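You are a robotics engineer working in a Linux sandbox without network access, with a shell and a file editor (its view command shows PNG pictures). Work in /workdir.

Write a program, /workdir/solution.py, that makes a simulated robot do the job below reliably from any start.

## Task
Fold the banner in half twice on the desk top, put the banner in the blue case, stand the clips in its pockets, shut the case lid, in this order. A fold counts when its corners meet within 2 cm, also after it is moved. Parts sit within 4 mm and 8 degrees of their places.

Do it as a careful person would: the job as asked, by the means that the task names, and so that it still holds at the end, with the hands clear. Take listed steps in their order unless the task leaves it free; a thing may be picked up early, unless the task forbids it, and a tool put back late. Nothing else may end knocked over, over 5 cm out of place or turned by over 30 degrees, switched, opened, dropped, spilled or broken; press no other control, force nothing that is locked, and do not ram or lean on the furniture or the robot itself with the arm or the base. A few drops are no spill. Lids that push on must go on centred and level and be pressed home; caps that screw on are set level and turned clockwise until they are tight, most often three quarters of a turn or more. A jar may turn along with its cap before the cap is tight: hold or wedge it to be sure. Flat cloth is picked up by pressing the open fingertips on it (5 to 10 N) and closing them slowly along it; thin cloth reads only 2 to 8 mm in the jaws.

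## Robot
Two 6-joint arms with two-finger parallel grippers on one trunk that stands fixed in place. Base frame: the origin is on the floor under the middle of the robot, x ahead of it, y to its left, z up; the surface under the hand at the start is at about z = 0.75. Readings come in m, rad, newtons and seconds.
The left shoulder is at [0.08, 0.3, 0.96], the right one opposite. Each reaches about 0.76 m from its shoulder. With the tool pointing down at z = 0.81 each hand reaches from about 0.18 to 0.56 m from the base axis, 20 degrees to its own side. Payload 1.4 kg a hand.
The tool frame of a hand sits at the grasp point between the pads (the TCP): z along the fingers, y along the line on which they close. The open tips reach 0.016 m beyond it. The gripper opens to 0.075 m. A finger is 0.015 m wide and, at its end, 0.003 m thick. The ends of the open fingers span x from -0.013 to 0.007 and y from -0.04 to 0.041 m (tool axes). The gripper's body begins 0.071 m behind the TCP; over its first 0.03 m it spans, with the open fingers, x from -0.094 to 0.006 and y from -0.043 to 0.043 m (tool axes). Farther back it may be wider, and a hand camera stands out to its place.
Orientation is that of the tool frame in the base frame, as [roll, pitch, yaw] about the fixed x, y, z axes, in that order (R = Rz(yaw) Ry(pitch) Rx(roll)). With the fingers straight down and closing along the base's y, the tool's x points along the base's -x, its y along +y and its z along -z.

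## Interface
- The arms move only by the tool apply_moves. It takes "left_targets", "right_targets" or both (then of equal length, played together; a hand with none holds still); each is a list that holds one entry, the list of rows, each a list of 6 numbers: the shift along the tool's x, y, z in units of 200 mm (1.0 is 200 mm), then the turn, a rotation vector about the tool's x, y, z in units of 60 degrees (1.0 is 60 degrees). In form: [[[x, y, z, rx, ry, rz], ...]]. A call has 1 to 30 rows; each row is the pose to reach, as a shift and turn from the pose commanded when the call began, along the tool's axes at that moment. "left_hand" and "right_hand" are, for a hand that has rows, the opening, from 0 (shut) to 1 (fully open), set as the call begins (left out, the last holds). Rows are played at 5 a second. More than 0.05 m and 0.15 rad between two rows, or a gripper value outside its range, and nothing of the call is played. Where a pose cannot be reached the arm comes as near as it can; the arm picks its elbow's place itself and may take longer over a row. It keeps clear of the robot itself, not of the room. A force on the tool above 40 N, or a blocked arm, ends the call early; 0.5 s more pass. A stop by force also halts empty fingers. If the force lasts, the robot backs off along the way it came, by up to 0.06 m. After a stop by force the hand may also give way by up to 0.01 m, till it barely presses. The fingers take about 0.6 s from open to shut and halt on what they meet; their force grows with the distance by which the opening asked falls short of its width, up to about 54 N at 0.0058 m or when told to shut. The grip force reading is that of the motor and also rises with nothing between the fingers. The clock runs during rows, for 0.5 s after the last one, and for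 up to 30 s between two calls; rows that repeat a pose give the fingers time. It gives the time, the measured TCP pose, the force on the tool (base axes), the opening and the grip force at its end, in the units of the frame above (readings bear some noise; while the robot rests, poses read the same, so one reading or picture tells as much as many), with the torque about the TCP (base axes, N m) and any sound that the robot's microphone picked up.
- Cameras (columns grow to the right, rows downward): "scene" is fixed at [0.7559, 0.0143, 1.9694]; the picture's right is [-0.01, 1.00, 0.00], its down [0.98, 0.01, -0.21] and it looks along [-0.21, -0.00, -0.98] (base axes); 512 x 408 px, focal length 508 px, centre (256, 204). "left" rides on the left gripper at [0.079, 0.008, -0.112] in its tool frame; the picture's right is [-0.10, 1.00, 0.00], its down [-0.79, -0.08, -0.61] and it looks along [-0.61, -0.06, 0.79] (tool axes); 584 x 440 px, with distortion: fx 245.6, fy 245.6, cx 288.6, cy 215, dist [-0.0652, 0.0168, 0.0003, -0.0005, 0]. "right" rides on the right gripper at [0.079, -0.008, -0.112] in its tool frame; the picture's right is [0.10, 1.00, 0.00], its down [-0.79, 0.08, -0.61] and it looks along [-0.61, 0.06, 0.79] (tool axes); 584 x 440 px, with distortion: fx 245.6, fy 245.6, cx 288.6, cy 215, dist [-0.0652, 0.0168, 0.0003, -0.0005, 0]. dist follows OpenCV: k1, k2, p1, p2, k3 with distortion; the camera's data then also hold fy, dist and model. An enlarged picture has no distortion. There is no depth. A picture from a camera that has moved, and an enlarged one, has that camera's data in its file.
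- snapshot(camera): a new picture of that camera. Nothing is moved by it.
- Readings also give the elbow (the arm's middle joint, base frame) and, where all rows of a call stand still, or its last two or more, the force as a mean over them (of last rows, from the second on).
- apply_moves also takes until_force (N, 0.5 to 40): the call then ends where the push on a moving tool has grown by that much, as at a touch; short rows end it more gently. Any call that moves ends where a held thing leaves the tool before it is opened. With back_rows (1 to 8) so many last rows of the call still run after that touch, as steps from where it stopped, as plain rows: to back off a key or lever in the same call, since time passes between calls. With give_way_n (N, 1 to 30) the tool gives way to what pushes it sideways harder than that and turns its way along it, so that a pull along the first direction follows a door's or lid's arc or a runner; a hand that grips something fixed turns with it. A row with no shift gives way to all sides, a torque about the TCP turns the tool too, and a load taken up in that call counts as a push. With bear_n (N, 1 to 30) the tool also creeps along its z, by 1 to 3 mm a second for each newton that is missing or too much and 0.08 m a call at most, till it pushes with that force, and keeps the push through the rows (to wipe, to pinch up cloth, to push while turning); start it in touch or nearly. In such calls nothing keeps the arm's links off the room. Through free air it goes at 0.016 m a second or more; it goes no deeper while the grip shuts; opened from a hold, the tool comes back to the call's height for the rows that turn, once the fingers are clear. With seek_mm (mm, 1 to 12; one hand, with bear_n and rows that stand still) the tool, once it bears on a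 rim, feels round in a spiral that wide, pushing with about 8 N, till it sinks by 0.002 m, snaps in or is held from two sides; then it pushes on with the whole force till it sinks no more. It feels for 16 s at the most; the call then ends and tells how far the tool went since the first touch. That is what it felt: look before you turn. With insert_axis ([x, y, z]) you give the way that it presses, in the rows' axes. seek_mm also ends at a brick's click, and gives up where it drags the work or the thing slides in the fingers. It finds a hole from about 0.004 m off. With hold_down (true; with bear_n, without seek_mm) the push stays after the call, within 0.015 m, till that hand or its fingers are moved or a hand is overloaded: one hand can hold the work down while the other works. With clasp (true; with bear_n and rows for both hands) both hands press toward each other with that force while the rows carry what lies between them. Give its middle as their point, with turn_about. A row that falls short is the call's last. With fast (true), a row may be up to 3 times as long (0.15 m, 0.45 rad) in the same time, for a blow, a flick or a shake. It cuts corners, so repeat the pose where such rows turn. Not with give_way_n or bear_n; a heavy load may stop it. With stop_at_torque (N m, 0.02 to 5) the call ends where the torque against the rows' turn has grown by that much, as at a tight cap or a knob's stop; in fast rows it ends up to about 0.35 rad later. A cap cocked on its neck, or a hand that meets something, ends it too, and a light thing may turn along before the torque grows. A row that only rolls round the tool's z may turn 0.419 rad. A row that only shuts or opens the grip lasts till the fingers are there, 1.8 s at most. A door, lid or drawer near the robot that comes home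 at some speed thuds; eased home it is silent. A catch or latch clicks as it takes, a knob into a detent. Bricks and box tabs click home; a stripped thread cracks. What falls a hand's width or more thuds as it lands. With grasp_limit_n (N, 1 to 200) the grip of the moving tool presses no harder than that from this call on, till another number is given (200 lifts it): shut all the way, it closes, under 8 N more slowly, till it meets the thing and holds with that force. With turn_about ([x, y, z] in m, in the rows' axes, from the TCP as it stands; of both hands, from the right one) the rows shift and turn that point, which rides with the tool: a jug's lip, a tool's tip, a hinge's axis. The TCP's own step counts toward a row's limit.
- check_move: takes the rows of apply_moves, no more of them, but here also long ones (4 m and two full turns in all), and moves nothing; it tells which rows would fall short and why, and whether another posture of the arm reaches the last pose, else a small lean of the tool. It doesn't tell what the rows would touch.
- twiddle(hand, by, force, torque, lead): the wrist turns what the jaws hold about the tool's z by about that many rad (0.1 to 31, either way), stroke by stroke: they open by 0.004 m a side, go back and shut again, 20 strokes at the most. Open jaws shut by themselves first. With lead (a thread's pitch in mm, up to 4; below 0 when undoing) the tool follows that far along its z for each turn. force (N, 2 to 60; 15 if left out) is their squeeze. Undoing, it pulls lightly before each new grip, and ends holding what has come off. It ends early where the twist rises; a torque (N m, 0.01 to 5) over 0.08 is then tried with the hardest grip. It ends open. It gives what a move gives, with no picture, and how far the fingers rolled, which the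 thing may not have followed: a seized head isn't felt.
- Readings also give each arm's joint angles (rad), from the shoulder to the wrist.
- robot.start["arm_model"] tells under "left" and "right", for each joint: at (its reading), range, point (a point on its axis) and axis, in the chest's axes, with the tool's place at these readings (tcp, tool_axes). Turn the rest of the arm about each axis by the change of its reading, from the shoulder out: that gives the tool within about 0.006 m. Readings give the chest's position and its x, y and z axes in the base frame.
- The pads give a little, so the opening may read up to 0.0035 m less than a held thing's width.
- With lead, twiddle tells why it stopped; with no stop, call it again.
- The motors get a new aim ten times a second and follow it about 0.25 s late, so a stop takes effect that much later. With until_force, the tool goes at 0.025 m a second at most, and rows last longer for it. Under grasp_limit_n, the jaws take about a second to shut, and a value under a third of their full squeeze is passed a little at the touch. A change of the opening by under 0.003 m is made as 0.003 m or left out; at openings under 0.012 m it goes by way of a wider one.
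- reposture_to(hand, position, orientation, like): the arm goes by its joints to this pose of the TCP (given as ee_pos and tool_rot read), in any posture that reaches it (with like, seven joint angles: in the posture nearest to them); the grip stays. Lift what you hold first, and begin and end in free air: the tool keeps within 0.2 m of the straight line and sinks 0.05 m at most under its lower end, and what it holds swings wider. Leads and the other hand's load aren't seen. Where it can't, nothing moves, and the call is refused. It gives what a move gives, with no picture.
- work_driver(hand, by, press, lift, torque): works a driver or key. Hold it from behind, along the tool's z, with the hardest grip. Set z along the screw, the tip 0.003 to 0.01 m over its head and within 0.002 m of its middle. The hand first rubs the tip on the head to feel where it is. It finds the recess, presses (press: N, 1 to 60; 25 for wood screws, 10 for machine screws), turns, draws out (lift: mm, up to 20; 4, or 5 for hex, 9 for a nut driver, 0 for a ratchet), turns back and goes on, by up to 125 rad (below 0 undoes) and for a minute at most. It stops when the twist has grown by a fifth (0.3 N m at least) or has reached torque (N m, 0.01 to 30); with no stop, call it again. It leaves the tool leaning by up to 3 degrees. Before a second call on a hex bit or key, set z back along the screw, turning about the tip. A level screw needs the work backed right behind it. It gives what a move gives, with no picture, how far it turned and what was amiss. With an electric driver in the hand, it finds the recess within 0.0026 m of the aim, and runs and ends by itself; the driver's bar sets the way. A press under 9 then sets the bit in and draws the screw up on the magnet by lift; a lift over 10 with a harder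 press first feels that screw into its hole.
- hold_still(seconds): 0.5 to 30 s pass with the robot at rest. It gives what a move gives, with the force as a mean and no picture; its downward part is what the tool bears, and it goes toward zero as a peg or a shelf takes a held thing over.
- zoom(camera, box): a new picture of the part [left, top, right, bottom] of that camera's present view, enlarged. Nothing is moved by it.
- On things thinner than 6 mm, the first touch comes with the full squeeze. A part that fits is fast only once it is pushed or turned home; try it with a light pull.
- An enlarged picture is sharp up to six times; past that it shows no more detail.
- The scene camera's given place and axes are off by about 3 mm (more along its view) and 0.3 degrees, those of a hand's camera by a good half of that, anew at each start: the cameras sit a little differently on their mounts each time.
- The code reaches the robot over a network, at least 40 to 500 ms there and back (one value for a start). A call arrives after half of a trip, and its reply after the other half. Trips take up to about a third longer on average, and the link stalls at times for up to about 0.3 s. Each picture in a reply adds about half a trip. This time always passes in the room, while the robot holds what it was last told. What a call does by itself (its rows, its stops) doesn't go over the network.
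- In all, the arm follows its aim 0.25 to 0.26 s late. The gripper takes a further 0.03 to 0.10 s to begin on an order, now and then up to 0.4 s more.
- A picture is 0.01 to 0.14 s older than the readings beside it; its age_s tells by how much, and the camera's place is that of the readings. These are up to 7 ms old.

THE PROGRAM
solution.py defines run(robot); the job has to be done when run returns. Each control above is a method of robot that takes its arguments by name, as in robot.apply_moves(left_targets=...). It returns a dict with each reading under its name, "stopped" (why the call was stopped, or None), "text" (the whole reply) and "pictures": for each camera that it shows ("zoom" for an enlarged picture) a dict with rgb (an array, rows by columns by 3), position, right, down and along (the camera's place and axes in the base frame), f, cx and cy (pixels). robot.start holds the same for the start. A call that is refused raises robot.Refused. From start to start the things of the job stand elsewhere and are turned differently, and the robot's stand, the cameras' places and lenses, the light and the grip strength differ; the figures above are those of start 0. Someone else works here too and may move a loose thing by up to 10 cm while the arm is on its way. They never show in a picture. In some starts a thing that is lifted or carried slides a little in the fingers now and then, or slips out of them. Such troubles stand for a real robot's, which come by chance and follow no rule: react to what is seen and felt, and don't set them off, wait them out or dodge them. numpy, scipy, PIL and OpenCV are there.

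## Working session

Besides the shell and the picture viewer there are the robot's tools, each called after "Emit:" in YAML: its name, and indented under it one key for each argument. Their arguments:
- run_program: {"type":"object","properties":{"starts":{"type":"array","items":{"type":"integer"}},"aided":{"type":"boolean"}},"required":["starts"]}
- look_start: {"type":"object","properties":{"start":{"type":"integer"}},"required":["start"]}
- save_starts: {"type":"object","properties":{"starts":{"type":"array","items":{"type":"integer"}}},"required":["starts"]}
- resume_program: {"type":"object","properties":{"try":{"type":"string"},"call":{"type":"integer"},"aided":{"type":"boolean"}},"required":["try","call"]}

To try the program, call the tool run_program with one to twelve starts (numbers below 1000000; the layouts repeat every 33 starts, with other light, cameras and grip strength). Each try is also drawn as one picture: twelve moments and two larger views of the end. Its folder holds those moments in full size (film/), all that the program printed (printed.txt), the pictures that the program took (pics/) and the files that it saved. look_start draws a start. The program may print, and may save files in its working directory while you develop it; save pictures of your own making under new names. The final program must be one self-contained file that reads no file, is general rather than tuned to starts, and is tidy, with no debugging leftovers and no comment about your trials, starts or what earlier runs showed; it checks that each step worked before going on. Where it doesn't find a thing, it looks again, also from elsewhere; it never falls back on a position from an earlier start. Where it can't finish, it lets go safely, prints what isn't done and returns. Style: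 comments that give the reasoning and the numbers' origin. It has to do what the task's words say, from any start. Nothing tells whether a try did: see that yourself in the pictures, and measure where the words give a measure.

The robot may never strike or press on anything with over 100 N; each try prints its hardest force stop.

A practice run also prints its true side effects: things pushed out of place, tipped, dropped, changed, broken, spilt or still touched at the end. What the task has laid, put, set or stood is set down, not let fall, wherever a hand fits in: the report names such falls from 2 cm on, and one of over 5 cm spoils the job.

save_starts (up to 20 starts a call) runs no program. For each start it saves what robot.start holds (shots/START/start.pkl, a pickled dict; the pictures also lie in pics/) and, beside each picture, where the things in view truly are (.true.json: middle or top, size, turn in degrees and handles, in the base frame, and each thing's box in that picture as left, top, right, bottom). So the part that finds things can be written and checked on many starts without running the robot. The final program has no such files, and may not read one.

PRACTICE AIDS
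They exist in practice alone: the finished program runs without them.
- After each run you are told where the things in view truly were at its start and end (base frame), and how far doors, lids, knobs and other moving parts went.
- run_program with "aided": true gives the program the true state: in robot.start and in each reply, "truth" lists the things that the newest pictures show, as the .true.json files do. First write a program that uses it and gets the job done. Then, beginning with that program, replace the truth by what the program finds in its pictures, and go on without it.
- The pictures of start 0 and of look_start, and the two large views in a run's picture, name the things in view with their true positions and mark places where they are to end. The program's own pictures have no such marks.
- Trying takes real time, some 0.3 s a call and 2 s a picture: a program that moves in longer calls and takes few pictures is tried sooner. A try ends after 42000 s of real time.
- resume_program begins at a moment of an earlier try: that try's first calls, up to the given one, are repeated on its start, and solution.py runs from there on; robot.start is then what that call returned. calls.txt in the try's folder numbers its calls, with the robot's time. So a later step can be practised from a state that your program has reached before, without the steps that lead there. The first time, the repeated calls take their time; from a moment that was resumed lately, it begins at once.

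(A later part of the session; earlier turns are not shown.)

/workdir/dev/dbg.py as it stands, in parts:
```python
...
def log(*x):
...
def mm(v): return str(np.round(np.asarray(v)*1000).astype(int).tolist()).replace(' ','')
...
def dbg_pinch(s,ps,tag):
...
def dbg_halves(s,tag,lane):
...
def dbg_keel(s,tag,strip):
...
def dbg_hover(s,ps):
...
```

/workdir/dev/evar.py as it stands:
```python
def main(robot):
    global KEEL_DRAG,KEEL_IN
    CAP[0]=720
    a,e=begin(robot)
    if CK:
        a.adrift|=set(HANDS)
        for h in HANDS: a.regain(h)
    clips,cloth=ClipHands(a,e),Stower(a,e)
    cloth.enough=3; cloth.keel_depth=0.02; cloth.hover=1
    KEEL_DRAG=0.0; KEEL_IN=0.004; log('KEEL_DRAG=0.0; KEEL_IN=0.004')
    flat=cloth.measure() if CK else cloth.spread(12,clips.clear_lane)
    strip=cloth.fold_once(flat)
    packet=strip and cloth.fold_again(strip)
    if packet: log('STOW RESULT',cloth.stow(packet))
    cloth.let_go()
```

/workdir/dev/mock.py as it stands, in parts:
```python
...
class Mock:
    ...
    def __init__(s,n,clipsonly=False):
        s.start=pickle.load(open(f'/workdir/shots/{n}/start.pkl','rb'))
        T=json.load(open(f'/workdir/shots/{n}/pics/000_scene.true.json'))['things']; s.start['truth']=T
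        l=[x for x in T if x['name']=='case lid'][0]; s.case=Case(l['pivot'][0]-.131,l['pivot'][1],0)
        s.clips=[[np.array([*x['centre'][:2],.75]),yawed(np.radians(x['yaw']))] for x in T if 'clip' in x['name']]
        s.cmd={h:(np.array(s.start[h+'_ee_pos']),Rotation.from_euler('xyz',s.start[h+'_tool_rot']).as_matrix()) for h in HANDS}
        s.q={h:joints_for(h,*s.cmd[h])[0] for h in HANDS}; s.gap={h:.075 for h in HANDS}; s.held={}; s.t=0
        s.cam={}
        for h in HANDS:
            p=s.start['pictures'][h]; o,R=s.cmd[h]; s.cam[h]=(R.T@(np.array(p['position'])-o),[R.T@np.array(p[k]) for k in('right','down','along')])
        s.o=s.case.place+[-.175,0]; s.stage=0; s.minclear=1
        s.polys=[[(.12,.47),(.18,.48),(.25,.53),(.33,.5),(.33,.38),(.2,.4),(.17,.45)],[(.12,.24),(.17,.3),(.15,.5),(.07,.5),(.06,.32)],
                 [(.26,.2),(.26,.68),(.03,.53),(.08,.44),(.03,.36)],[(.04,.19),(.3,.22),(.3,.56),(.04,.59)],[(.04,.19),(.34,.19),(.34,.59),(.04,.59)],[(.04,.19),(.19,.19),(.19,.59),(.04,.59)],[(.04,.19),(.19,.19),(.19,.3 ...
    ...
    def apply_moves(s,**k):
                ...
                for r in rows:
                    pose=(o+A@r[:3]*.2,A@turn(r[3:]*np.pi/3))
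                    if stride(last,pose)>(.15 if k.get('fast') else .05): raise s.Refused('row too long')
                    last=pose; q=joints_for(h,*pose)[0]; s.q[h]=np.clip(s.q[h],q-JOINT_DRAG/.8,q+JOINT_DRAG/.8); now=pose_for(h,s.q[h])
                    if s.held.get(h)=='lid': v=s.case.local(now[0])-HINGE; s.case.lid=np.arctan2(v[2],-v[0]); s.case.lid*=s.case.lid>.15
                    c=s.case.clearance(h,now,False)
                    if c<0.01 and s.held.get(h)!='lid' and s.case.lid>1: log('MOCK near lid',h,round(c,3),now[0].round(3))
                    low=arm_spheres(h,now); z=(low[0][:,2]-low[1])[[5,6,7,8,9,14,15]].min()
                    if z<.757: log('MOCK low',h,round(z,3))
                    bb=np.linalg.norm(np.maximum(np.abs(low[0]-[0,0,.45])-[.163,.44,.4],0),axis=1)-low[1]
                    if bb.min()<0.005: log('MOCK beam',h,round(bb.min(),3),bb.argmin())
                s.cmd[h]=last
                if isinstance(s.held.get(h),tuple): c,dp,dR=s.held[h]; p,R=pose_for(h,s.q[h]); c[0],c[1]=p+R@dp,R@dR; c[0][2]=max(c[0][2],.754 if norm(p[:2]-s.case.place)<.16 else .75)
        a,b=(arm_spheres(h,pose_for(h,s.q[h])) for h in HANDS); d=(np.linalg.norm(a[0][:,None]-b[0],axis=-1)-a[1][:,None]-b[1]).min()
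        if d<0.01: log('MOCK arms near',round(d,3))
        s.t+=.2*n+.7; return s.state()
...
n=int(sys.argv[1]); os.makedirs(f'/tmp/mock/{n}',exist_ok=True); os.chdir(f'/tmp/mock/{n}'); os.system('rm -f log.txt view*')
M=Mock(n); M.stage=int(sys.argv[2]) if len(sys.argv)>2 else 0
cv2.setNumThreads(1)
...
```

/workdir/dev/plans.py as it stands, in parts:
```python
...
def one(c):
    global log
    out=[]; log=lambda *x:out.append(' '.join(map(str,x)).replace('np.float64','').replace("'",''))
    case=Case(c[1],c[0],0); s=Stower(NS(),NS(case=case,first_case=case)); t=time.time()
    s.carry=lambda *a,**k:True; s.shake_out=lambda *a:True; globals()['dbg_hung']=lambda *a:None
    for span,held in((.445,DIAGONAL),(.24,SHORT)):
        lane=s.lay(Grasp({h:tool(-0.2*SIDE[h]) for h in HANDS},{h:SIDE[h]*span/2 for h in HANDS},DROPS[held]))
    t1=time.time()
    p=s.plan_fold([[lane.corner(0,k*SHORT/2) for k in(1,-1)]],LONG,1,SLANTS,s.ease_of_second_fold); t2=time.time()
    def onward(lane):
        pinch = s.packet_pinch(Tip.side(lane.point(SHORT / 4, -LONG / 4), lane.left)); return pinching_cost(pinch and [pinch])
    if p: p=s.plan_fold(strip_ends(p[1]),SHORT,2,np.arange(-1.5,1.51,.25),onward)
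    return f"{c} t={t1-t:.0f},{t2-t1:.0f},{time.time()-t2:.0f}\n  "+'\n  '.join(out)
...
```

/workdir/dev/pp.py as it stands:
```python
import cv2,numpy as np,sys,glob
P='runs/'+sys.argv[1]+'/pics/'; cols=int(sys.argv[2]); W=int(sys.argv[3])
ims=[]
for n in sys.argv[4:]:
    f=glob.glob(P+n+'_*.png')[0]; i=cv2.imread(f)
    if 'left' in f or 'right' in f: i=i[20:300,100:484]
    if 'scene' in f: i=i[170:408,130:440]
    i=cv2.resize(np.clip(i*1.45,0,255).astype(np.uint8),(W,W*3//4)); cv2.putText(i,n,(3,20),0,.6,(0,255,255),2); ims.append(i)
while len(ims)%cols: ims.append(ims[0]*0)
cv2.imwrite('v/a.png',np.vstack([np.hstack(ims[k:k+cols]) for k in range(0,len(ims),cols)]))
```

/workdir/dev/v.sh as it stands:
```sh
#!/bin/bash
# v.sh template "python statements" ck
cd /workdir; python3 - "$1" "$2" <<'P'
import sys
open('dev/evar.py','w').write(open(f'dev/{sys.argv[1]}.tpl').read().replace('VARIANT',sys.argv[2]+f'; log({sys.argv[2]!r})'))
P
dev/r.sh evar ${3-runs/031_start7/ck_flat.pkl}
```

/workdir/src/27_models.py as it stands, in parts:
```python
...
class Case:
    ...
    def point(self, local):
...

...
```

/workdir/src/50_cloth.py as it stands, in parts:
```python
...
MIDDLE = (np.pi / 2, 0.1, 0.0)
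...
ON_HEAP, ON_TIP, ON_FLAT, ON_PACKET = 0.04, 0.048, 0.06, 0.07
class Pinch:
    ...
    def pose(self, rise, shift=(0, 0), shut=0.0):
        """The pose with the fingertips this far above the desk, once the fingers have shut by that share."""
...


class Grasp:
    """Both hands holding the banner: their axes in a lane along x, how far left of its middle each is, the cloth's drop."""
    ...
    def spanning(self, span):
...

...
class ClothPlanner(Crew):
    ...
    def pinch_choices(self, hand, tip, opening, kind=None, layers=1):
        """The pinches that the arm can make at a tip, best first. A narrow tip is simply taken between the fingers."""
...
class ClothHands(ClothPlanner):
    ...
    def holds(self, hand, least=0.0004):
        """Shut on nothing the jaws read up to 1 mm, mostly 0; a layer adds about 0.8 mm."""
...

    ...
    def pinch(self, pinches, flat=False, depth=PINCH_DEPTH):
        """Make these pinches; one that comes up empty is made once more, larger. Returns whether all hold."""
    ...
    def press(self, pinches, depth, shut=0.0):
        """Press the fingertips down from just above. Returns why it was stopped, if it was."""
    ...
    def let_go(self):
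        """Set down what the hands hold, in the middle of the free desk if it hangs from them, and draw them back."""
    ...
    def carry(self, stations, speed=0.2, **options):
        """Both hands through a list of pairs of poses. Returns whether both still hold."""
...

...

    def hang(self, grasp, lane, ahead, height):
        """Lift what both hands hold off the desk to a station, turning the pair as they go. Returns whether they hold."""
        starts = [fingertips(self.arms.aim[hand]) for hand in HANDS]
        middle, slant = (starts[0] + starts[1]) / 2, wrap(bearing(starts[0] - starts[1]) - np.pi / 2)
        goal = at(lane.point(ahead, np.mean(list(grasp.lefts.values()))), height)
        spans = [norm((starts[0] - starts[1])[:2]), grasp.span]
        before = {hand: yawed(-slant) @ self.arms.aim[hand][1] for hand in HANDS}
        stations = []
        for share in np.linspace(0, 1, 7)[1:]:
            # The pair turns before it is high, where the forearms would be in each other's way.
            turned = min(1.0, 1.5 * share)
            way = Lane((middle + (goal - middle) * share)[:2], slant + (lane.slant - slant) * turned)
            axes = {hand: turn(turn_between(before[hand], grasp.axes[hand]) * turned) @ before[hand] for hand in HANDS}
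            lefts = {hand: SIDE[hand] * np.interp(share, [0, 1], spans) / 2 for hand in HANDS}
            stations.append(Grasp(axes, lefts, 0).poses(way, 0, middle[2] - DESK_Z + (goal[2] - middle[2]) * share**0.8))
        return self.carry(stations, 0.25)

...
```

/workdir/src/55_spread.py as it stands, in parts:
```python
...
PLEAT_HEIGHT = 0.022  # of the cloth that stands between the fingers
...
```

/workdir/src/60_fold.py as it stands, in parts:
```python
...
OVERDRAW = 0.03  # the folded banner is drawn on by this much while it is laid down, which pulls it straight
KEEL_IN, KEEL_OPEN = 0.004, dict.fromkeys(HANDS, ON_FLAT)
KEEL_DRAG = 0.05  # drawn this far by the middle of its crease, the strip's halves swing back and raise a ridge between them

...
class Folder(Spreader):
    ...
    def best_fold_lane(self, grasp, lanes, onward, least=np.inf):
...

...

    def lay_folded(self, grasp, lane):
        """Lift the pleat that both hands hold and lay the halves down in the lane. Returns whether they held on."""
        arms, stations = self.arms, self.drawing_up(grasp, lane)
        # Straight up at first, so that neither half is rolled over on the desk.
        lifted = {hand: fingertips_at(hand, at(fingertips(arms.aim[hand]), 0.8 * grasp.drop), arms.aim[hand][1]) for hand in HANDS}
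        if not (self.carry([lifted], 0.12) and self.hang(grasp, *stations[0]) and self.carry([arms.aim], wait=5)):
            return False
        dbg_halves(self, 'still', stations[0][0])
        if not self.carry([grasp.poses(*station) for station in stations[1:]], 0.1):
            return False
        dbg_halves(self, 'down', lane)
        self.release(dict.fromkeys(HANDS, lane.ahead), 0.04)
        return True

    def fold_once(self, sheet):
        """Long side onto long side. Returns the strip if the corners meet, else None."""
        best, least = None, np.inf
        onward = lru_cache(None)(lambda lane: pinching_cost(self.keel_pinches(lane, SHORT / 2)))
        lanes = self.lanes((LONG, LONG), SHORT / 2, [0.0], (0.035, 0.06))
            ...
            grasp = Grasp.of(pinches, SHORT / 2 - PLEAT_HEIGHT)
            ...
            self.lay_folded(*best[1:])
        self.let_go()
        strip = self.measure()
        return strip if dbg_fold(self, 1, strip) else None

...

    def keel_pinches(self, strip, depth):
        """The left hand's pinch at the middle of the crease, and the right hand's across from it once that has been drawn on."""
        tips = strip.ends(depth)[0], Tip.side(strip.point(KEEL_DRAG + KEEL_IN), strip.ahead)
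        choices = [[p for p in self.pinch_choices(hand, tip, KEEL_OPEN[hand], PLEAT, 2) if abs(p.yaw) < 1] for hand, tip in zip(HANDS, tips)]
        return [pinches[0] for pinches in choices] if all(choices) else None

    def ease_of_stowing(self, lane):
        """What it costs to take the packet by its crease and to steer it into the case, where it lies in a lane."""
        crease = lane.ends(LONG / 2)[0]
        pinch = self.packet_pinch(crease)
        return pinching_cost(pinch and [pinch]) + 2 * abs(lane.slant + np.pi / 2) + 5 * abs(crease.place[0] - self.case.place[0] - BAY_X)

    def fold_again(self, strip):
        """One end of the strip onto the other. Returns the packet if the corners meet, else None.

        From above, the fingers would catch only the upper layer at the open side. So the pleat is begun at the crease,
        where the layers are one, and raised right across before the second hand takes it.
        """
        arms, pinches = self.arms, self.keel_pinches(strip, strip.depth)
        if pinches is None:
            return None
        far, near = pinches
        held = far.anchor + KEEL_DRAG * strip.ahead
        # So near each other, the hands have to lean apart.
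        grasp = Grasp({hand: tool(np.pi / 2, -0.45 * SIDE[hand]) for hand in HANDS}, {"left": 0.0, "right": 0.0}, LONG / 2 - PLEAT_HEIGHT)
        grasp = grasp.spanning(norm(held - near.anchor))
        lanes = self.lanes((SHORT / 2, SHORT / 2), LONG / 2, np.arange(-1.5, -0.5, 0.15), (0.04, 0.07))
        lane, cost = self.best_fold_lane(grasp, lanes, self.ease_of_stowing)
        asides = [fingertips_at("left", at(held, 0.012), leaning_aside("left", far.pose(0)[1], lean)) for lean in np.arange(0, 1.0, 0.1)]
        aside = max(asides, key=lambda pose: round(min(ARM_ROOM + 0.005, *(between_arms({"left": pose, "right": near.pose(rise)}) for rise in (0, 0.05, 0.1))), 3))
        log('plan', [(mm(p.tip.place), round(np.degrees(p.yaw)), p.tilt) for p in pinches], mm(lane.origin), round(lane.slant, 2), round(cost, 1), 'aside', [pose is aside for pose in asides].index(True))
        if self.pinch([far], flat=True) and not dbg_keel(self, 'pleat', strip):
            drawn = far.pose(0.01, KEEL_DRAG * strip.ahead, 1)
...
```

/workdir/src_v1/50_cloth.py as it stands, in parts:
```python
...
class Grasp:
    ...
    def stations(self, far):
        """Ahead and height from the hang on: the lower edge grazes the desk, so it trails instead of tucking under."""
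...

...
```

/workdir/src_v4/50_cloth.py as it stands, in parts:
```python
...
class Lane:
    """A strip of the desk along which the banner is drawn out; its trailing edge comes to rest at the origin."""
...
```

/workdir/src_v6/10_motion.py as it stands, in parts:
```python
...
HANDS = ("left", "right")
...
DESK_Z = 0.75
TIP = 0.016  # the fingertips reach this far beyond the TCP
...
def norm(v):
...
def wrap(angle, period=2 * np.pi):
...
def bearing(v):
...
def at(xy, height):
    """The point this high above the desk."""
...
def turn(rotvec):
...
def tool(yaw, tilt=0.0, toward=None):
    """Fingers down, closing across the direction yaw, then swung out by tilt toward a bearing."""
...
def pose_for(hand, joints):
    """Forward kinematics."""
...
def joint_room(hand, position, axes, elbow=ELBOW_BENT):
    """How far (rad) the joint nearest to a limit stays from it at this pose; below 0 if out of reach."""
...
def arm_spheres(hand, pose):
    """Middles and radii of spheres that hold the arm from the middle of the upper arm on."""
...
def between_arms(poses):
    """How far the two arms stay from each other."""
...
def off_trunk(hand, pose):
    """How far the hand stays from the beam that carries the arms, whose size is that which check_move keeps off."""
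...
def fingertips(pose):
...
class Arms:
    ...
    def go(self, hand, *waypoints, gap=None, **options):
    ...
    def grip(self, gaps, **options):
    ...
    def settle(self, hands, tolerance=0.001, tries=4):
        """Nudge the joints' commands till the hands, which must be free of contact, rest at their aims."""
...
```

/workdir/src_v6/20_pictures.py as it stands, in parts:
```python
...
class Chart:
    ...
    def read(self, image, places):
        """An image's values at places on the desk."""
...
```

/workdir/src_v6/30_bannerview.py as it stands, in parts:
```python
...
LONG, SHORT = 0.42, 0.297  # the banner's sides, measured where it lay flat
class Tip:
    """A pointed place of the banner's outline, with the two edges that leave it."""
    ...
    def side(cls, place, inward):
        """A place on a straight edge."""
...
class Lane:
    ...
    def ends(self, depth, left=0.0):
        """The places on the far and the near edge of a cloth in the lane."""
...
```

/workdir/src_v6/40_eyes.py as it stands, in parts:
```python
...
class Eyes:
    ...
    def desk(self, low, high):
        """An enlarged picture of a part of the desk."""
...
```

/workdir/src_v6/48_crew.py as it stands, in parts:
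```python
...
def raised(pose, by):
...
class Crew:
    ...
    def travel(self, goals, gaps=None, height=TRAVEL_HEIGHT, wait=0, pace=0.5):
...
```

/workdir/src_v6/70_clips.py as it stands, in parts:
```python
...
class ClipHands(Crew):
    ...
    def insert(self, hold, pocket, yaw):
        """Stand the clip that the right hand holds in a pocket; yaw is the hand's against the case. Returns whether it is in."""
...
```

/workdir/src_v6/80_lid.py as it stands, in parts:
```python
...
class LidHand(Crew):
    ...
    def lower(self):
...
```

```bash
cd /workdir && cat dev/lib.py | head -40; cat > /tmp/t1.py <<'E'
import sys; sys.path.insert(0,'/workdir/dev')
exec(''.join(open(f).read() for f in sorted(__import__('glob').glob('/workdir/src/*.py'))))
for span in (.116,.125,.178):
 for y in (.1,):
  for tr in (.15,.3,.45,.6,.75):
    row=[]
    for tl,hl,yl in ((0,.012,0),(-.15,.012,0),(0,.05,0),(0,.012,.5),(0,.012,1.0),(0,.012,1.5),(0,.012,-.7),(0,.012,-1.4)):
        R=tool(0,tr); r=(at([.356,y],0)-TIP*R[:,2],R)
        ok=None
        for lean in np.arange(0,1.2,.1):
            A=turn([-lean,0,0])@tool(yl,tl); l=(at([.356+span,y],hl)-TIP*A[:,2],A)
            if min(between_arms({'left':l,'right':raised(r,z)}) for z in (0,.03))>.012: ok=round(lean,1); break
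        row.append((ok,round(joint_room('left',*l),2)))
    print(span,y,tr,'trunk',round(off_trunk('right',r),3),'room',round(joint_room('right',*r),2),row)
E
python3 /tmp/t1.py | sed 's/np.float64//g'
```

```text
import glob,json,pickle,os,sys
exec(''.join(open(f).read() for f in sorted(glob.glob('/workdir/src/*.py')))+open('/workdir/dev/dbg.py').read())
np.set_printoptions(precision=4,suppress=True,linewidth=200)
def log(*x): print(*x)
def load(png):
    d=json.load(open(png[:-4]+'.json')); d['rgb']=cv2.imread(png)[...,::-1].copy(); c=Camera(d); c.hidden=np.zeros(c.rgb.shape[:2],bool); return c
0.116 0.1 0.15 trunk 0.068 room 0.38 [((1.0), 0.54), ((0.8), 0.49), ((1.0), 0.54), (None, 0.44), (None, 0.44), ((1.1), 0.44), ((0.9), 0.65), (None, 0.45)]
0.116 0.1 0.3 trunk 0.052 room 0.6 [((1.0), 0.54), ((0.8), 0.49), ((1.0), 0.54), (None, 0.44), ((1.0), 0.54), ((0.5), 0.36), ((0.7), 0.86), (None, 0.45)]
0.116 0.1 0.45 trunk 0.038 room 0.77 [((0.9), 0.65), ((0.6), 0.45), ((0.9), 0.65), ((1.1), 0.44), ((0.0), 0.6), ((0.0), 0.2), ((0.4), 0.73), ((0.6), 0.96)]
0.116 0.1 0.6 trunk 0.028 room 0.91 [((0.7), 0.82), ((0.4), 0.36), ((0.7), 0.8), ((0.9), 0.64), ((0.0), 0.6), ((0.0), 0.2), ((0.1), 0.48), ((0.2), 0.7)]
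0.116 0.1 0.75 trunk 0.02 room 0.88 [((0.0), 0.4), ((0.3), 0.29), ((0.0), 0.33), ((0.0), 0.53), ((0.0), 0.6), ((0.0), 0.2), ((0.0), 0.37), ((0.0), 0.52)]
0.125 0.1 0.15 trunk 0.068 room 0.38 [((1.0), 0.54), ((0.8), 0.4), ((1.0), 0.54), (None, 0.44), ((1.1), 0.44), ((0.6), 0.39), ((0.9), 0.65), (None, 0.45)]
0.125 0.1 0.3 trunk 0.052 room 0.6 [((0.9), 0.65), ((0.7), 0.38), ((0.9), 0.65), ((1.1), 0.44), ((0.8), 0.74), ((0.4), 0.34), ((0.6), 0.77), ((0.9), 0.66)]
0.125 0.1 0.45 trunk 0.038 room 0.77 [((0.8), 0.75), ((0.5), 0.31), ((0.8), 0.75), ((1.0), 0.54), ((0.0), 0.57), ((0.0), 0.21), ((0.4), 0.66), ((0.4), 0.81)]
0.125 0.1 0.6 trunk 0.028 room 0.91 [((0.6), 0.72), ((0.5), 0.31), ((0.3), 0.53), ((0.0), 0.45), ((0.0), 0.57), ((0.0), 0.21), ((0.2), 0.5), ((0.2), 0.66)]
0.125 0.1 0.75 trunk 0.02 room 0.88 [((0.0), 0.31), ((0.4), 0.25), ((0.0), 0.23), ((0.0), 0.45), ((0.0), 0.57), ((0.0), 0.21), ((0.1), 0.4), ((0.0), 0.45)]
0.178 0.1 0.15 trunk 0.068 room 0.38 [((0.7), 0.24), ((0.8), (-0.53)), ((0.8), 0.25), ((0.6), 0.29), ((0.4), 0.4), ((0.3), 0.33), ((0.8), 0.39), ((0.8), 0.62)]
0.178 0.1 0.3 trunk 0.052 room 0.6 [((0.6), 0.19), ((0.8), (-0.53)), ((0.5), 0.05), ((0.5), 0.25), ((0.3), 0.34), ((0.2), 0.31), ((0.6), 0.28), ((0.7), 0.58)]
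0.178 0.1 0.45 trunk 0.038 room 0.77 [((0.6), 0.19), ((0.9), (-0.53)), ((0.5), 0.05), ((0.4), 0.18), ((0.2), 0.27), ((0.1), 0.28), ((0.6), 0.28), ((0.5), 0.46)]
0.178 0.1 0.6 trunk 0.028 room 0.91 [((0.6), 0.19), ((0.8), (-0.53)), ((0.5), 0.05), ((0.4), 0.18), ((0.2), 0.27), ((0.0), 0.24), ((0.6), 0.28), ((0.4), 0.38)]
0.178 0.1 0.75 trunk 0.02 room 0.88 [((0.5), 0.12), ((0.7), (-0.54)), ((0.5), 0.05), ((0.3), 0.1), ((0.1), 0.18), ((0.0), 0.24), ((0.5), 0.2), ((0.3), 0.27)]
```

```bash
cd /workdir && python3 - <<'P'
s=open('src/60_fold.py').read()
a=s.index("    def keel_pinches"); b=s.index("    def ease_of_stowing")
s=s[:a]+'''    def keel_pinches(self, strip, depth):
        """The left hand's pinch at the middle of the crease, and the right hand's across from it once that has been drawn on."""
        tips = strip.ends(depth)[0], Tip.side(strip.point(KEEL_DRAG + KEEL_IN), strip.ahead)
        choices = [[p for p in self.pinch_choices(hand, tip, KEEL_OPEN[hand], MIDDLE, 2) if abs(p.yaw) < 1] for hand, tip in zip(HANDS, tips)]
        for far, near in sorted(product(*choices), key=pinching_cost):
            if all(between_arms({"left": self.keel_drawn(far, strip), "right": near.pose(rise)}) > KEEL_ROOM for rise in (0, 0.04)):
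                return far, near
        return None

    @staticmethod
    def keel_drawn(far, strip):
        return far.pose(KEEL_HIGH, KEEL_DRAG * strip.ahead, 1)

    def take_keel(self, pinch):
        """Shut the fingers on the ridge just above the flat cloth: pressing, they would slide the upper layer over the lower."""
        arms, hand = self.arms, pinch.hand
        if self.travel({hand: pinch.pose(0.04)}, {hand: pinch.opening}, 0.1, wait=1):
            return False
        dbg_hover(self, [pinch])
        if self.press([pinch], 0.014):
            return False
        dbg_pinch(self, [pinch], 'press')
        floor = fingertips(arms.pose(hand))[2] - DESK_Z
        arms.go(hand, pinch.pose(floor + KEEL_RISE), speed=0.05)
        arms.settle([hand], 0.002)
        dbg_pinch(self, [pinch], 'risen'); dbg_hover(self, [pinch])
        for share in (1 / 3, 2 / 3, 1):
            arms.grip({hand: pinch.opening * (1 - share)}, grasp_limit_n=30, despite=("left the tool",))
        dbg_pinch(self, [pinch], 'up')
        return self.holds(hand, 0.0011)

'''+s[b:]
a=s.index("        # So near each other"); b=s.index("        self.let_go()\n        packet")
s=s[:a]+'''        grasp = Grasp({p.hand: tool(np.pi / 2, p.tilt) for p in pinches}, {"left": 0.0, "right": 0.0}, LONG / 2 - PLEAT_HEIGHT)
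        grasp = grasp.spanning(norm(held - near.anchor))
        lanes = self.lanes((SHORT / 2, SHORT / 2), LONG / 2, np.arange(-1.5, -0.5, 0.15), (0.04, 0.07))
        lane, cost = self.best_fold_lane(grasp, lanes, self.ease_of_stowing)
        log('plan', [(mm(p.tip.place), round(np.degrees(p.yaw)), p.tilt) for p in pinches], mm(lane.origin), round(lane.slant, 2), round(cost, 1))
        if self.pinch([far], flat=True) and not dbg_keel(self, 'pleat', strip):
            if not (arms.go("left", self.keel_drawn(far, strip), speed=0.05) or dbg_keel(self, 'drawn', strip)) and self.take_keel(near):
                dbg_keel(self, 'taken', strip)
                self.lay_folded(grasp, lane)
'''+s[b:]
s=s.replace("KEEL_IN, KEEL_OPEN = 0.004, dict.fromkeys(HANDS, ON_FLAT)\nKEEL_DRAG = 0.05 ","KEEL_IN, KEEL_OPEN, KEEL_ROOM, KEEL_HIGH, KEEL_RISE = 0.004, {'left': ON_FLAT, 'right': 0.066}, 0.008, 0.012, 0.005\nKEEL_DRAG = 0.04 ")
open('src/60_fold.py','w').write(s)
P
sed -i 's/global KEEL_DRAG,KEEL_IN/global KEEL_DRAG,KEEL_IN,KEEL_HIGH,KEEL_RISE/' dev/e25.tpl
dev/v.sh e25 "pass" "" ; CLOTH=1 python3 dev/mock.py 7 3 | tail -22 | cut -c1-200
```

```text
built
[1.9|0] , line 2444, in g
  File "/workdir/dev/mock.py", line 103, in snapshot
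    return s.reply(camera,s.render(pic,pic['rgb'].shape[:2]))
                          ~~~~~~~~^^^^^^^^^^^^^^^^^^^^^^^^^^
  File "/workdir/dev/mock.py", line 90, in render
    m=np.zeros(shape,np.uint8); P=s.poly(); P=np.vstack([np.linspace(a,b,9) for a,b in zip(P,np.roll(P,-1,0))]); cv2.fillPoly(m,[(c.pixels([at(p,.003) for p in P])*8).round().astype(np.int32)],1,shift
                                  ~~~~~~^^
  File "/workdir/dev/mock.py", line 29, in poly
    if s.stage==3: return s.lp([(0,-.209),(.255,-.209),(.255,.209),(0,.209)])
                          ~~~~^^^^^^^^^^^^^^^^^^^^^^^^^^^^^^^^^^^^^^^^^^^^^^^
  File "/workdir/dev/mock.py", line 22, in lp
    def lp(s,P): return np.array([s.lane.point(*p) for p in P])
                                  ^^^^^^
AttributeError: 'Mock' object has no attribute 'lane'
```

```bash
cd /workdir && sed -i 's/^M=Mock(n); /M=Mock(n); M.lane=Lane(M.o+[.04,.44],0.0); /' dev/mock.py && CLOTH=1 python3 dev/mock.py 7 3 | tail -22 | cut -c1-200
```

```text
[175.8|16] MOCK low right 0.756
[176.9|16] MOCK low right 0.756
[177.8|16] MOCK low right 0.756
[178.7|16] pinch r [331,169] ang 180 yaw 2 tilt 0.8 askew 90  press -0,0,-14 risen 0,-0,-9 up 0,-0,-9 gap 0.002
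[178.7|16]   keel taken [[0,-210,4],[0,-210,4],[16,210,4],[16,210,4]] [0.002, 0.002]
[178.7|16] MOCK arms near -0.04
[187.0|16]    still [[84,-373,-225],[84,-373,-225],[84,47,-225],[84,47,-225]] span 115
[201.9|17]    down [[79,-129,-9],[79,-129,-9],[-340,-99,-9],[-340,-99,-9]] span 114
[208.5|17] sheet [404,232] -1.5 w 148 d [206,206,206,206,206] ext [206,149] corners [('2', 89), ('2', 90)] A 0.031
[208.5|17] FOLD2 true 0 [[0,-74,4],[0,-74,4],[0,-74,4],[0,-74,4]]
[208.5|17] checkpoint fold2 150
[208.5|18] case [435,-315] [ -0. 105.] 1.0
[208.5|18] STOW ('[419,27]', 0.15)
[219.2|18] pinch r [419,27] ang 180 yaw 4 tilt 0.1 askew 0  press 0,-0,-20 shut 34,-0,-22 up 34,1,22 gap 0.002
[219.2|18]    lifted [[23,-92,-25],[23,-92,-25],[23,-92,-25],[23,-92,-25]] [0,0,0,0]
[226.3|18]    over [[23,-92,-25],[23,-92,-25],[23,-92,-25],[23,-92,-25]] [0,0,0,0]
[233.6|19] case [435,-315] [ -0. 105.] 0.92
[233.6|19] STOWED x [-45,105] y [-93,108]
[233.6|19] FOLD3 true 0 [[391,-415,4],[391,-415,4],[391,-415,4],[391,-415,4]]
[233.6|19] checkpoint fold3 171
[233.6|19] STOW RESULT True
```

```bash
cd /workdir && python3 - <<'P'
s=open('src/60_fold.py').read()
a=s.index("        # Straight up at first"); b=s.index("        dbg_halves(self, 'still'")
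s=s[:a]+'''        # Up on the spot at first, so that neither half is rolled over on the desk.
        spot = self.hands_lane()
        if not (self.hang(grasp, Lane(spot.origin, 0.3 * spot.slant), 0, 0.8 * grasp.drop, 0.12)
                and self.hang(grasp, *stations[0]) and self.carry([arms.aim], wait=5)):
            return False
'''+s[b:]
open('src/60_fold.py','w').write(s)
s=open('src/50_cloth.py').read()
s=s.replace('''    def hang(self, grasp, lane, ahead, height):''','''    def hands_lane(self):
        """The lane that starts midway between the hands, square to the line through them."""
        left, right = (fingertips(self.arms.aim[hand])[:2] for hand in HANDS)
        return Lane((left + right) / 2, wrap(bearing(left - right) - np.pi / 2))

    def hang(self, grasp, lane, ahead, height, speed=0.25):''')
s=s.replace("middle, slant = (starts[0] + starts[1]) / 2, wrap(bearing(starts[0] - starts[1]) - np.pi / 2)","middle, slant = (starts[0] + starts[1]) / 2, self.hands_lane().slant")
s=s.replace("return self.carry(stations, 0.25)","return self.carry(stations, speed)")
open('src/50_cloth.py','w').write(s)
s=open('dev/mock.py').read()
s=s.replace("""                s.cmd[h]=last
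""","""                    track.setdefault(h,[]).append(now)
                s.cmd[h]=last
""").replace("        n=0\n        for h in HANDS:\n            p,R=pose_for(h,s.q[h])\n","        n=0; track={}\n        for h in HANDS:\n            p,R=pose_for(h,s.q[h])\n")
s=s.replace("""        a,b=(arm_spheres(h,pose_for(h,s.q[h])) for h in HANDS); d=(np.linalg.norm(a[0][:,None]-b[0],axis=-1)-a[1][:,None]-b[1]).min()
        if d<0.01: log('MOCK arms near',round(d,3))""","""        D=[between_arms({h:track[h][i] if h in track else pose_for(h,s.q[h]) for h in HANDS}) for i in range(n)]
        if min(D)<0.005: log('MOCK arms near',round(min(D),3),np.argmin(D),n)""")
s=s.replace("if z<.757: log(","if z<.75: log(")
open('dev/mock.py','w').write(s)
P
dev/v.sh e25 "pass" "" ; CLOTH=1 python3 dev/mock.py 7 3 | tail -22 | cut -c1-200
```

```text
built
[165.8|19] pinch l [437,173] ang 180 yaw 2 tilt 0.0 askew 90  press -0,-0,-20 shut -0,-0,-20 up 0,1,23 gap 0.002
[165.8|19]   keel pleat [[0,-210,4],[0,-210,4],[16,210,4],[16,210,4]] [0.002, 0.04]
[167.9|19]   keel drawn [[0,-210,4],[0,-210,4],[16,210,4],[16,210,4]] [0.002, 0.04]
[167.9|19] MOCK arms near -0.026 8 14
[179.1|19] pinch r [331,169] ang 180 yaw 2 tilt 0.8 askew 90  press -0,0,-14 risen 0,-0,-9 up 0,-0,-9 gap 0.002
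[179.1|19]   keel taken [[0,-210,4],[0,-210,4],[16,210,4],[16,210,4]] [0.002, 0.002]
[188.2|20]    still [[84,-373,-225],[84,-373,-225],[84,47,-225],[84,47,-225]] span 115
[203.1|20]    down [[79,-129,-9],[79,-129,-9],[-340,-99,-9],[-340,-99,-9]] span 114
[209.7|21] sheet [404,232] -1.5 w 148 d [206,206,206,206,206] ext [206,149] corners [('2', 89), ('2', 90)] A 0.031
[209.7|21] FOLD2 true 0 [[0,-74,4],[0,-74,4],[0,-74,4],[0,-74,4]]
[209.7|21] checkpoint fold2 150
[209.7|21] case [435,-315] [ -0. 105.] 1.0
[209.7|21] STOW ('[419,27]', 0.15)
[220.4|21] pinch r [419,27] ang 180 yaw 4 tilt 0.1 askew 0  press 0,-0,-20 shut 34,-0,-22 up 34,1,22 gap 0.002
[220.4|22]    lifted [[23,-92,-25],[23,-92,-25],[23,-92,-25],[23,-92,-25]] [0,0,0,0]
[227.5|22]    over [[23,-92,-25],[23,-92,-25],[23,-92,-25],[23,-92,-25]] [0,0,0,0]
[234.8|23] case [435,-315] [ -0. 105.] 0.92
[234.8|23] STOWED x [-45,105] y [-93,108]
[234.8|23] FOLD3 true 0 [[391,-415,4],[391,-415,4],[391,-415,4],[391,-415,4]]
[234.8|23] checkpoint fold3 171
[234.8|23] STOW RESULT True
```

```bash
cd /workdir && python3 - <<'P'
s=open('src/60_fold.py').read()
s=s.replace("""        if self.travel({hand: pinch.pose(0.04)}, {hand: pinch.opening}, 0.1, wait=1):
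            return False
""","""        # It comes in from the side, under the other arm.
        if self.travel({hand: pinch.pose(0.045, (0, -0.12))}, {hand: pinch.opening}, 0.1) or arms.go(hand, pinch.pose(0.045), speed=0.14, wait=1):
            return False
""").replace("for rise in (0, 0.04))","for rise in (0, 0.045))")
open('src/60_fold.py','w').write(s)
P
dev/v.sh e25 "pass" "" ; CLOTH=1 python3 dev/mock.py 7 3 | tail -22 | cut -c1-200 | grep -E "MOCK|plan"; dev/v.sh e25 "cloth.stow=lambda p:0"
```

```text
built
[155.5|18] plan [('[437,173]', 2, 0), ('[331,169]', 2, 0.75)] [404,232] -1.5 1.2
runs/031_start7/ck_flat.pkl call 381 t 614.2
built
```

Emit:
resume_program:
  try: "031_start7"
  call: 175
  aided: true

```text
start 7: the program ran to its end; ended at 390 s after 69 calls; force stops 0; side effects: none; picture: runs/034_start7/film.png
truly, at the start (base frame, m): banner middle [0.59, 0.12, 0.768], its own corners [[0.455, 0.172, 0.764], [0.521, 0.113, 0.752], [0.703, 0.124, 0.751], [0.7, 0.203, 0.751]], 29% lying open; desk top top [0.535, 0.01, 0.75], turned -90.0 degrees; banner case top [0.466, -0.315, 0.754], turned -90.0 degrees; orange banner clip middle [0.304, 0.394, 0.765], turned 3.0 degrees; orange banner clip middle [0.606, 0.417, 0.765], turned -67.0 degrees; orange banner clip middle [0.298, 0.315, 0.765], turned -77.0 degrees; orange banner clip middle [0.426, 0.386, 0.765], turned 152.0 degrees; case lid middle [0.601, -0.315, 0.924], turned to 105.0 degrees (shut 0.0, open 105.0); blue case middle [0.435, -0.315, 0.772], turned -90.0 degrees
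truly, at the end (base frame, m): banner middle [0.411, 0.066, 0.758], its own corners [[0.318, 0.155, 0.751], [0.329, 0.179, 0.751], [0.314, 0.103, 0.751], [0.364, 0.074, 0.751]], 28% lying open; desk top top [0.535, 0.01, 0.75], turned -90.0 degrees; banner case top [0.466, -0.315, 0.754], turned -90.0 degrees; orange banner clip middle [0.304, 0.467, 0.765], turned 37.0 degrees; orange banner clip middle [0.606, 0.417, 0.765], turned -67.0 degrees; orange banner clip middle [0.374, 0.471, 0.765], turned 30.0 degrees; orange banner clip middle [0.446, 0.475, 0.765], turned -154.0 degrees; case lid middle [0.601, -0.315, 0.924], turned to 105.0 degrees (shut 0.0, open 105.0); blue case middle [0.435, -0.315, 0.772], turned -90.0 degrees
truly, parts that move: case lid turns from 0 (shut) to 105 (open) degrees: 105 at the start, 105 to 105 on the way, 105 at the end; right cable flap turns from 0 (shut) to 100 (open) degrees: -0 at the start, -0 to -0 on the way, -0 at the end
```

```bash
cd /workdir; cat runs/034_start7/log.txt | cut -c1-260; ls runs/034_start7/pics | grep png | tr '\n' ' '
```

```text
[0|2] restored 381 614.2 278.4
[280.5|7] cloth.stow=lambda p:0
[280.5|12] sheet [300,150] -0.04 w 416 d [256,255,256,256,258] ext [259,416] corners [('4', 91), ('3', 89)] A 0.106
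[280.5|13] plan ([('[458,352]', 86, 0), ('[440,-61]', 88, 0)], '[298,168]') 10.4
[295.8|134] pinch l [458,352] ang 180 yaw 86 tilt 0.0 askew 90  press 1,-1,-2 shut -1,-1,-3 up -1,1,26 gap 0.002
[295.8|137] pinch r [440,-61] ang 180 yaw 88 tilt 0.0 askew 90  press 0,3,3 shut 3,1,3 up -1,1,19 gap 0.002
[302.8|202]    still [[3,205,-131],[16,207,-130],[17,-207,-135],[8,-206,-135]] span 380
[307.5|250]    down [[-126,202,-12],[-120,208,-12],[-120,-210,-12],[-122,-209,-12]] span 379
[315.6|294] sheet [298,167] -0.0 w 416 d [147,147,147,147,146] ext [149,419] corners [('5', 90), ('3', 89)] A 0.061
[315.6|294] FOLD1 true 7 top-bottom l,r ['[5,5,0]', '[-1,1,0]'] [[0,203,1],[5,208,1],[6,-208,1],[5,-207,1]]
[315.6|294] checkpoint fold1 406
[315.6|299] plan [('[445,167]', 0, 0), ('[342,167]', 0, 0.75)] [407,202] -1.5 1.1
[332.0|420] pinch l [445,167] ang 180 yaw -0 tilt 0.0 askew 90  press 0,0,-1 shut 8,-1,-1 up 0,-1,25 gap 0.0017
[332.0|427]   keel pleat [[18,184,1],[21,194,1],[49,-205,1],[47,-198,2]] [0.0017, 0.0403]
[334.6|451]   keel drawn [[21,160,1],[22,172,1],[48,-192,1],[48,-184,2]] [0.0017, 0.0403]
[355.9|719] pinch r [342,167] ang 180 yaw -0 tilt 0.8 askew 90  press 2,-24,13 risen -0,2,16 up -2,3,15 gap 0.003
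[355.9|729]   keel taken [[4,144,1],[4,158,1],[56,-148,1],[50,-129,1]] [0.0017, 0.003]
[365.7|896]    still [[8,-67,-184],[12,-49,-207],[12,-94,-143],[31,-76,-125]] span 109
[380.0|1098]    down [[-150,-91,-15],[-174,-78,-15],[-100,-98,-15],[-67,-51,-15]] span 109
[388.1|1162] sheet [385,191] -1.39 w 136 d [224,222,222,222,219] ext [225,168] corners [('1', 98), ('10', 96)] A 0.034
[388.1|1162] FOLD2 true 111 [[23,-72,1],[1,-57,1],[73,-86,1],[111,-42,1]]
[388.1|1162] checkpoint fold2 449
210_zoom.png 213_zoom.png 214_zoom.png 223_left.png 224_right.png 228_scene.png 230_scene.png 235_zoom.png 236_zoom.png 237_zoom.png 238_zoom.png 240_left.png 248_left.png 249_zoom.png 251_zoom.png 254_right.png 263_right.png 267_right.png 268_zoom.png 273_scene.png 276_scene.png 281_zoom.png 282_zoom.png 283_zoom.png 
```

```bash
cd /workdir && python3 dev/pp.py 034_start7 3 500 248 249 251 254 263 267 268 273 282
```

```text
(no output)
```

View /workdir/v/a.png

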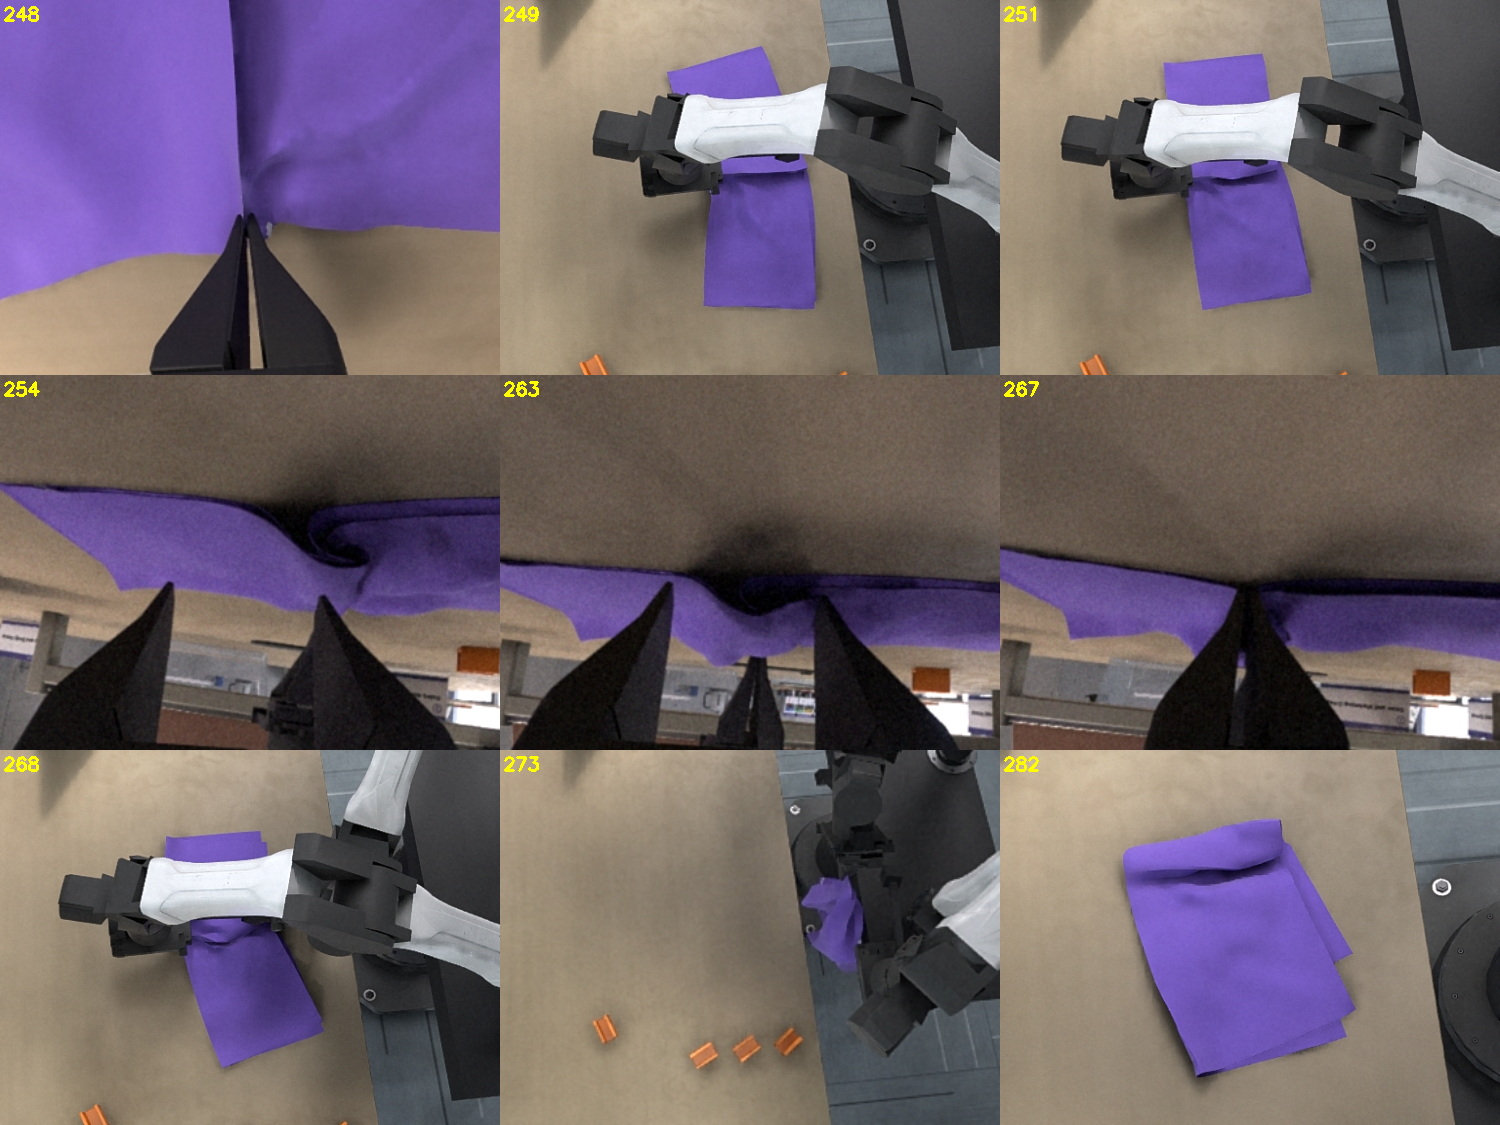

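```bash
cd /workdir && cp -r src src_v7 && cat src/30_bannerview.py | sed -n 95,162p
```

```text
                place = first + onward * np.linalg.solve(np.column_stack([onward, -back]), second - first)[0]
                gaps = np.linalg.norm(self.line - place, axis=1)
                corner = Tip(place, [onward, back], int(gaps.argmin()))
                corner.lack = max(0.0, -cv2.pointPolygonTest(self.line.astype(np.float32), tuple(map(float, place)), True))
        return corner

    def along_edge(self, corner, sign, distance):
        """The place on the outline that far from a corner, counterclockwise if the sign is 1."""
        order = (corner.index + sign * np.arange(len(self.line))) % len(self.line)
        index = order[np.argmax(np.linalg.norm(self.line[order] - corner.place, axis=1) >= distance)]
        return Tip.side(self.line[index], across(self.straight(index, np.arange(-22, 41) * sign)[1] * sign))

    def printed(self, lane, aheads, lefts):
        """The share of the banner that shows print in this part of a lane."""
        local = lane.local(self.chart.points[..., :2] - lane.origin)
        part = (cv2.erode(self.mask.astype(np.uint8), disc(4)) > 0) & (self.hidden == 0)
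        for axis, (low, high) in enumerate((aheads, lefts)):
            part &= (low < local[..., axis]) & (local[..., axis] < high)
        return (self.tint[part] < 0.3).sum() / (part.sum() + 100)


class Lane:
    """A strip of the desk along which the banner is drawn out; its trailing edge comes to rest at the origin."""

    def __init__(self, origin, slant, cost=0.0):
        self.origin, self.slant, self.cost = np.array(origin), slant, cost
        self.ahead, self.left = heading(slant), across(heading(slant))

    @classmethod
    def behind(cls, tips):
        """The lane that starts at an end of the banner, given as its left and right tip."""
        return cls((tips[0].place + tips[1].place) / 2, bearing(tips[0].place - tips[1].place) - np.pi / 2)

    def point(self, ahead, left=0.0):
        return self.origin + ahead * self.ahead + left * self.left

    def local(self, way):
        return np.stack([way @ self.ahead, way @ self.left], -1)

    def sides(self, ahead, width):
        """The places that far ahead on the left and the right edge of a cloth in the lane."""
        return [Tip.side(self.point(ahead, side * width / 2), -side * self.left) for side in (1, -1)]

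    def ends(self, depth, left=0.0):
        """The places on the far and the near edge of a cloth in the lane."""
        return [Tip.side(self.point(depth, left), -self.ahead), Tip.side(self.point(0, left), self.ahead)]


class Sheet(Lane):
    """The banner as a lane of about the given slant that starts between its two near corners."""

    def __init__(self, view, slant):
        way = Lane([0, 0], slant)
        self.view, self.near = view, [view.corner_toward(0.8 * side * way.left - way.ahead) for side in (1, -1)]
        lane = Lane.behind(self.near)
        super().__init__(lane.origin, lane.slant)
        self.width = norm(self.near[0].place - self.near[1].place)
        local = self.local(view.line - self.origin)
        self.extent = np.ptp(local, axis=0)
        # The depth in each of five strips, which a layer that sticks out adds to.
        strips = [local[abs(local[:, 1] - share * self.width) < 0.06 * self.width, 0] for share in (0.4, 0.2, 0, -0.2, -0.4)]
        self.depths = np.array([np.ptp(strip) if len(strip) else 0.0 for strip in strips])
        self.depth = float(np.median(self.depths))
        log('sheet', mm(self.origin), round(self.slant, 2), 'w', mm(self.width), 'd', mm(self.depths), 'ext', mm(self.extent), 'corners', [(mm(c.lack), round(np.degrees(c.angle))) for c in self.near], 'A', round(view.area, 3))

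    def on_sides(self, distance):
        """The places on the left and the right edge that far from the near corners."""
        return [self.view.along_edge(corner, sign, distance) for corner, sign in zip(self.near, (-1, 1))]
```

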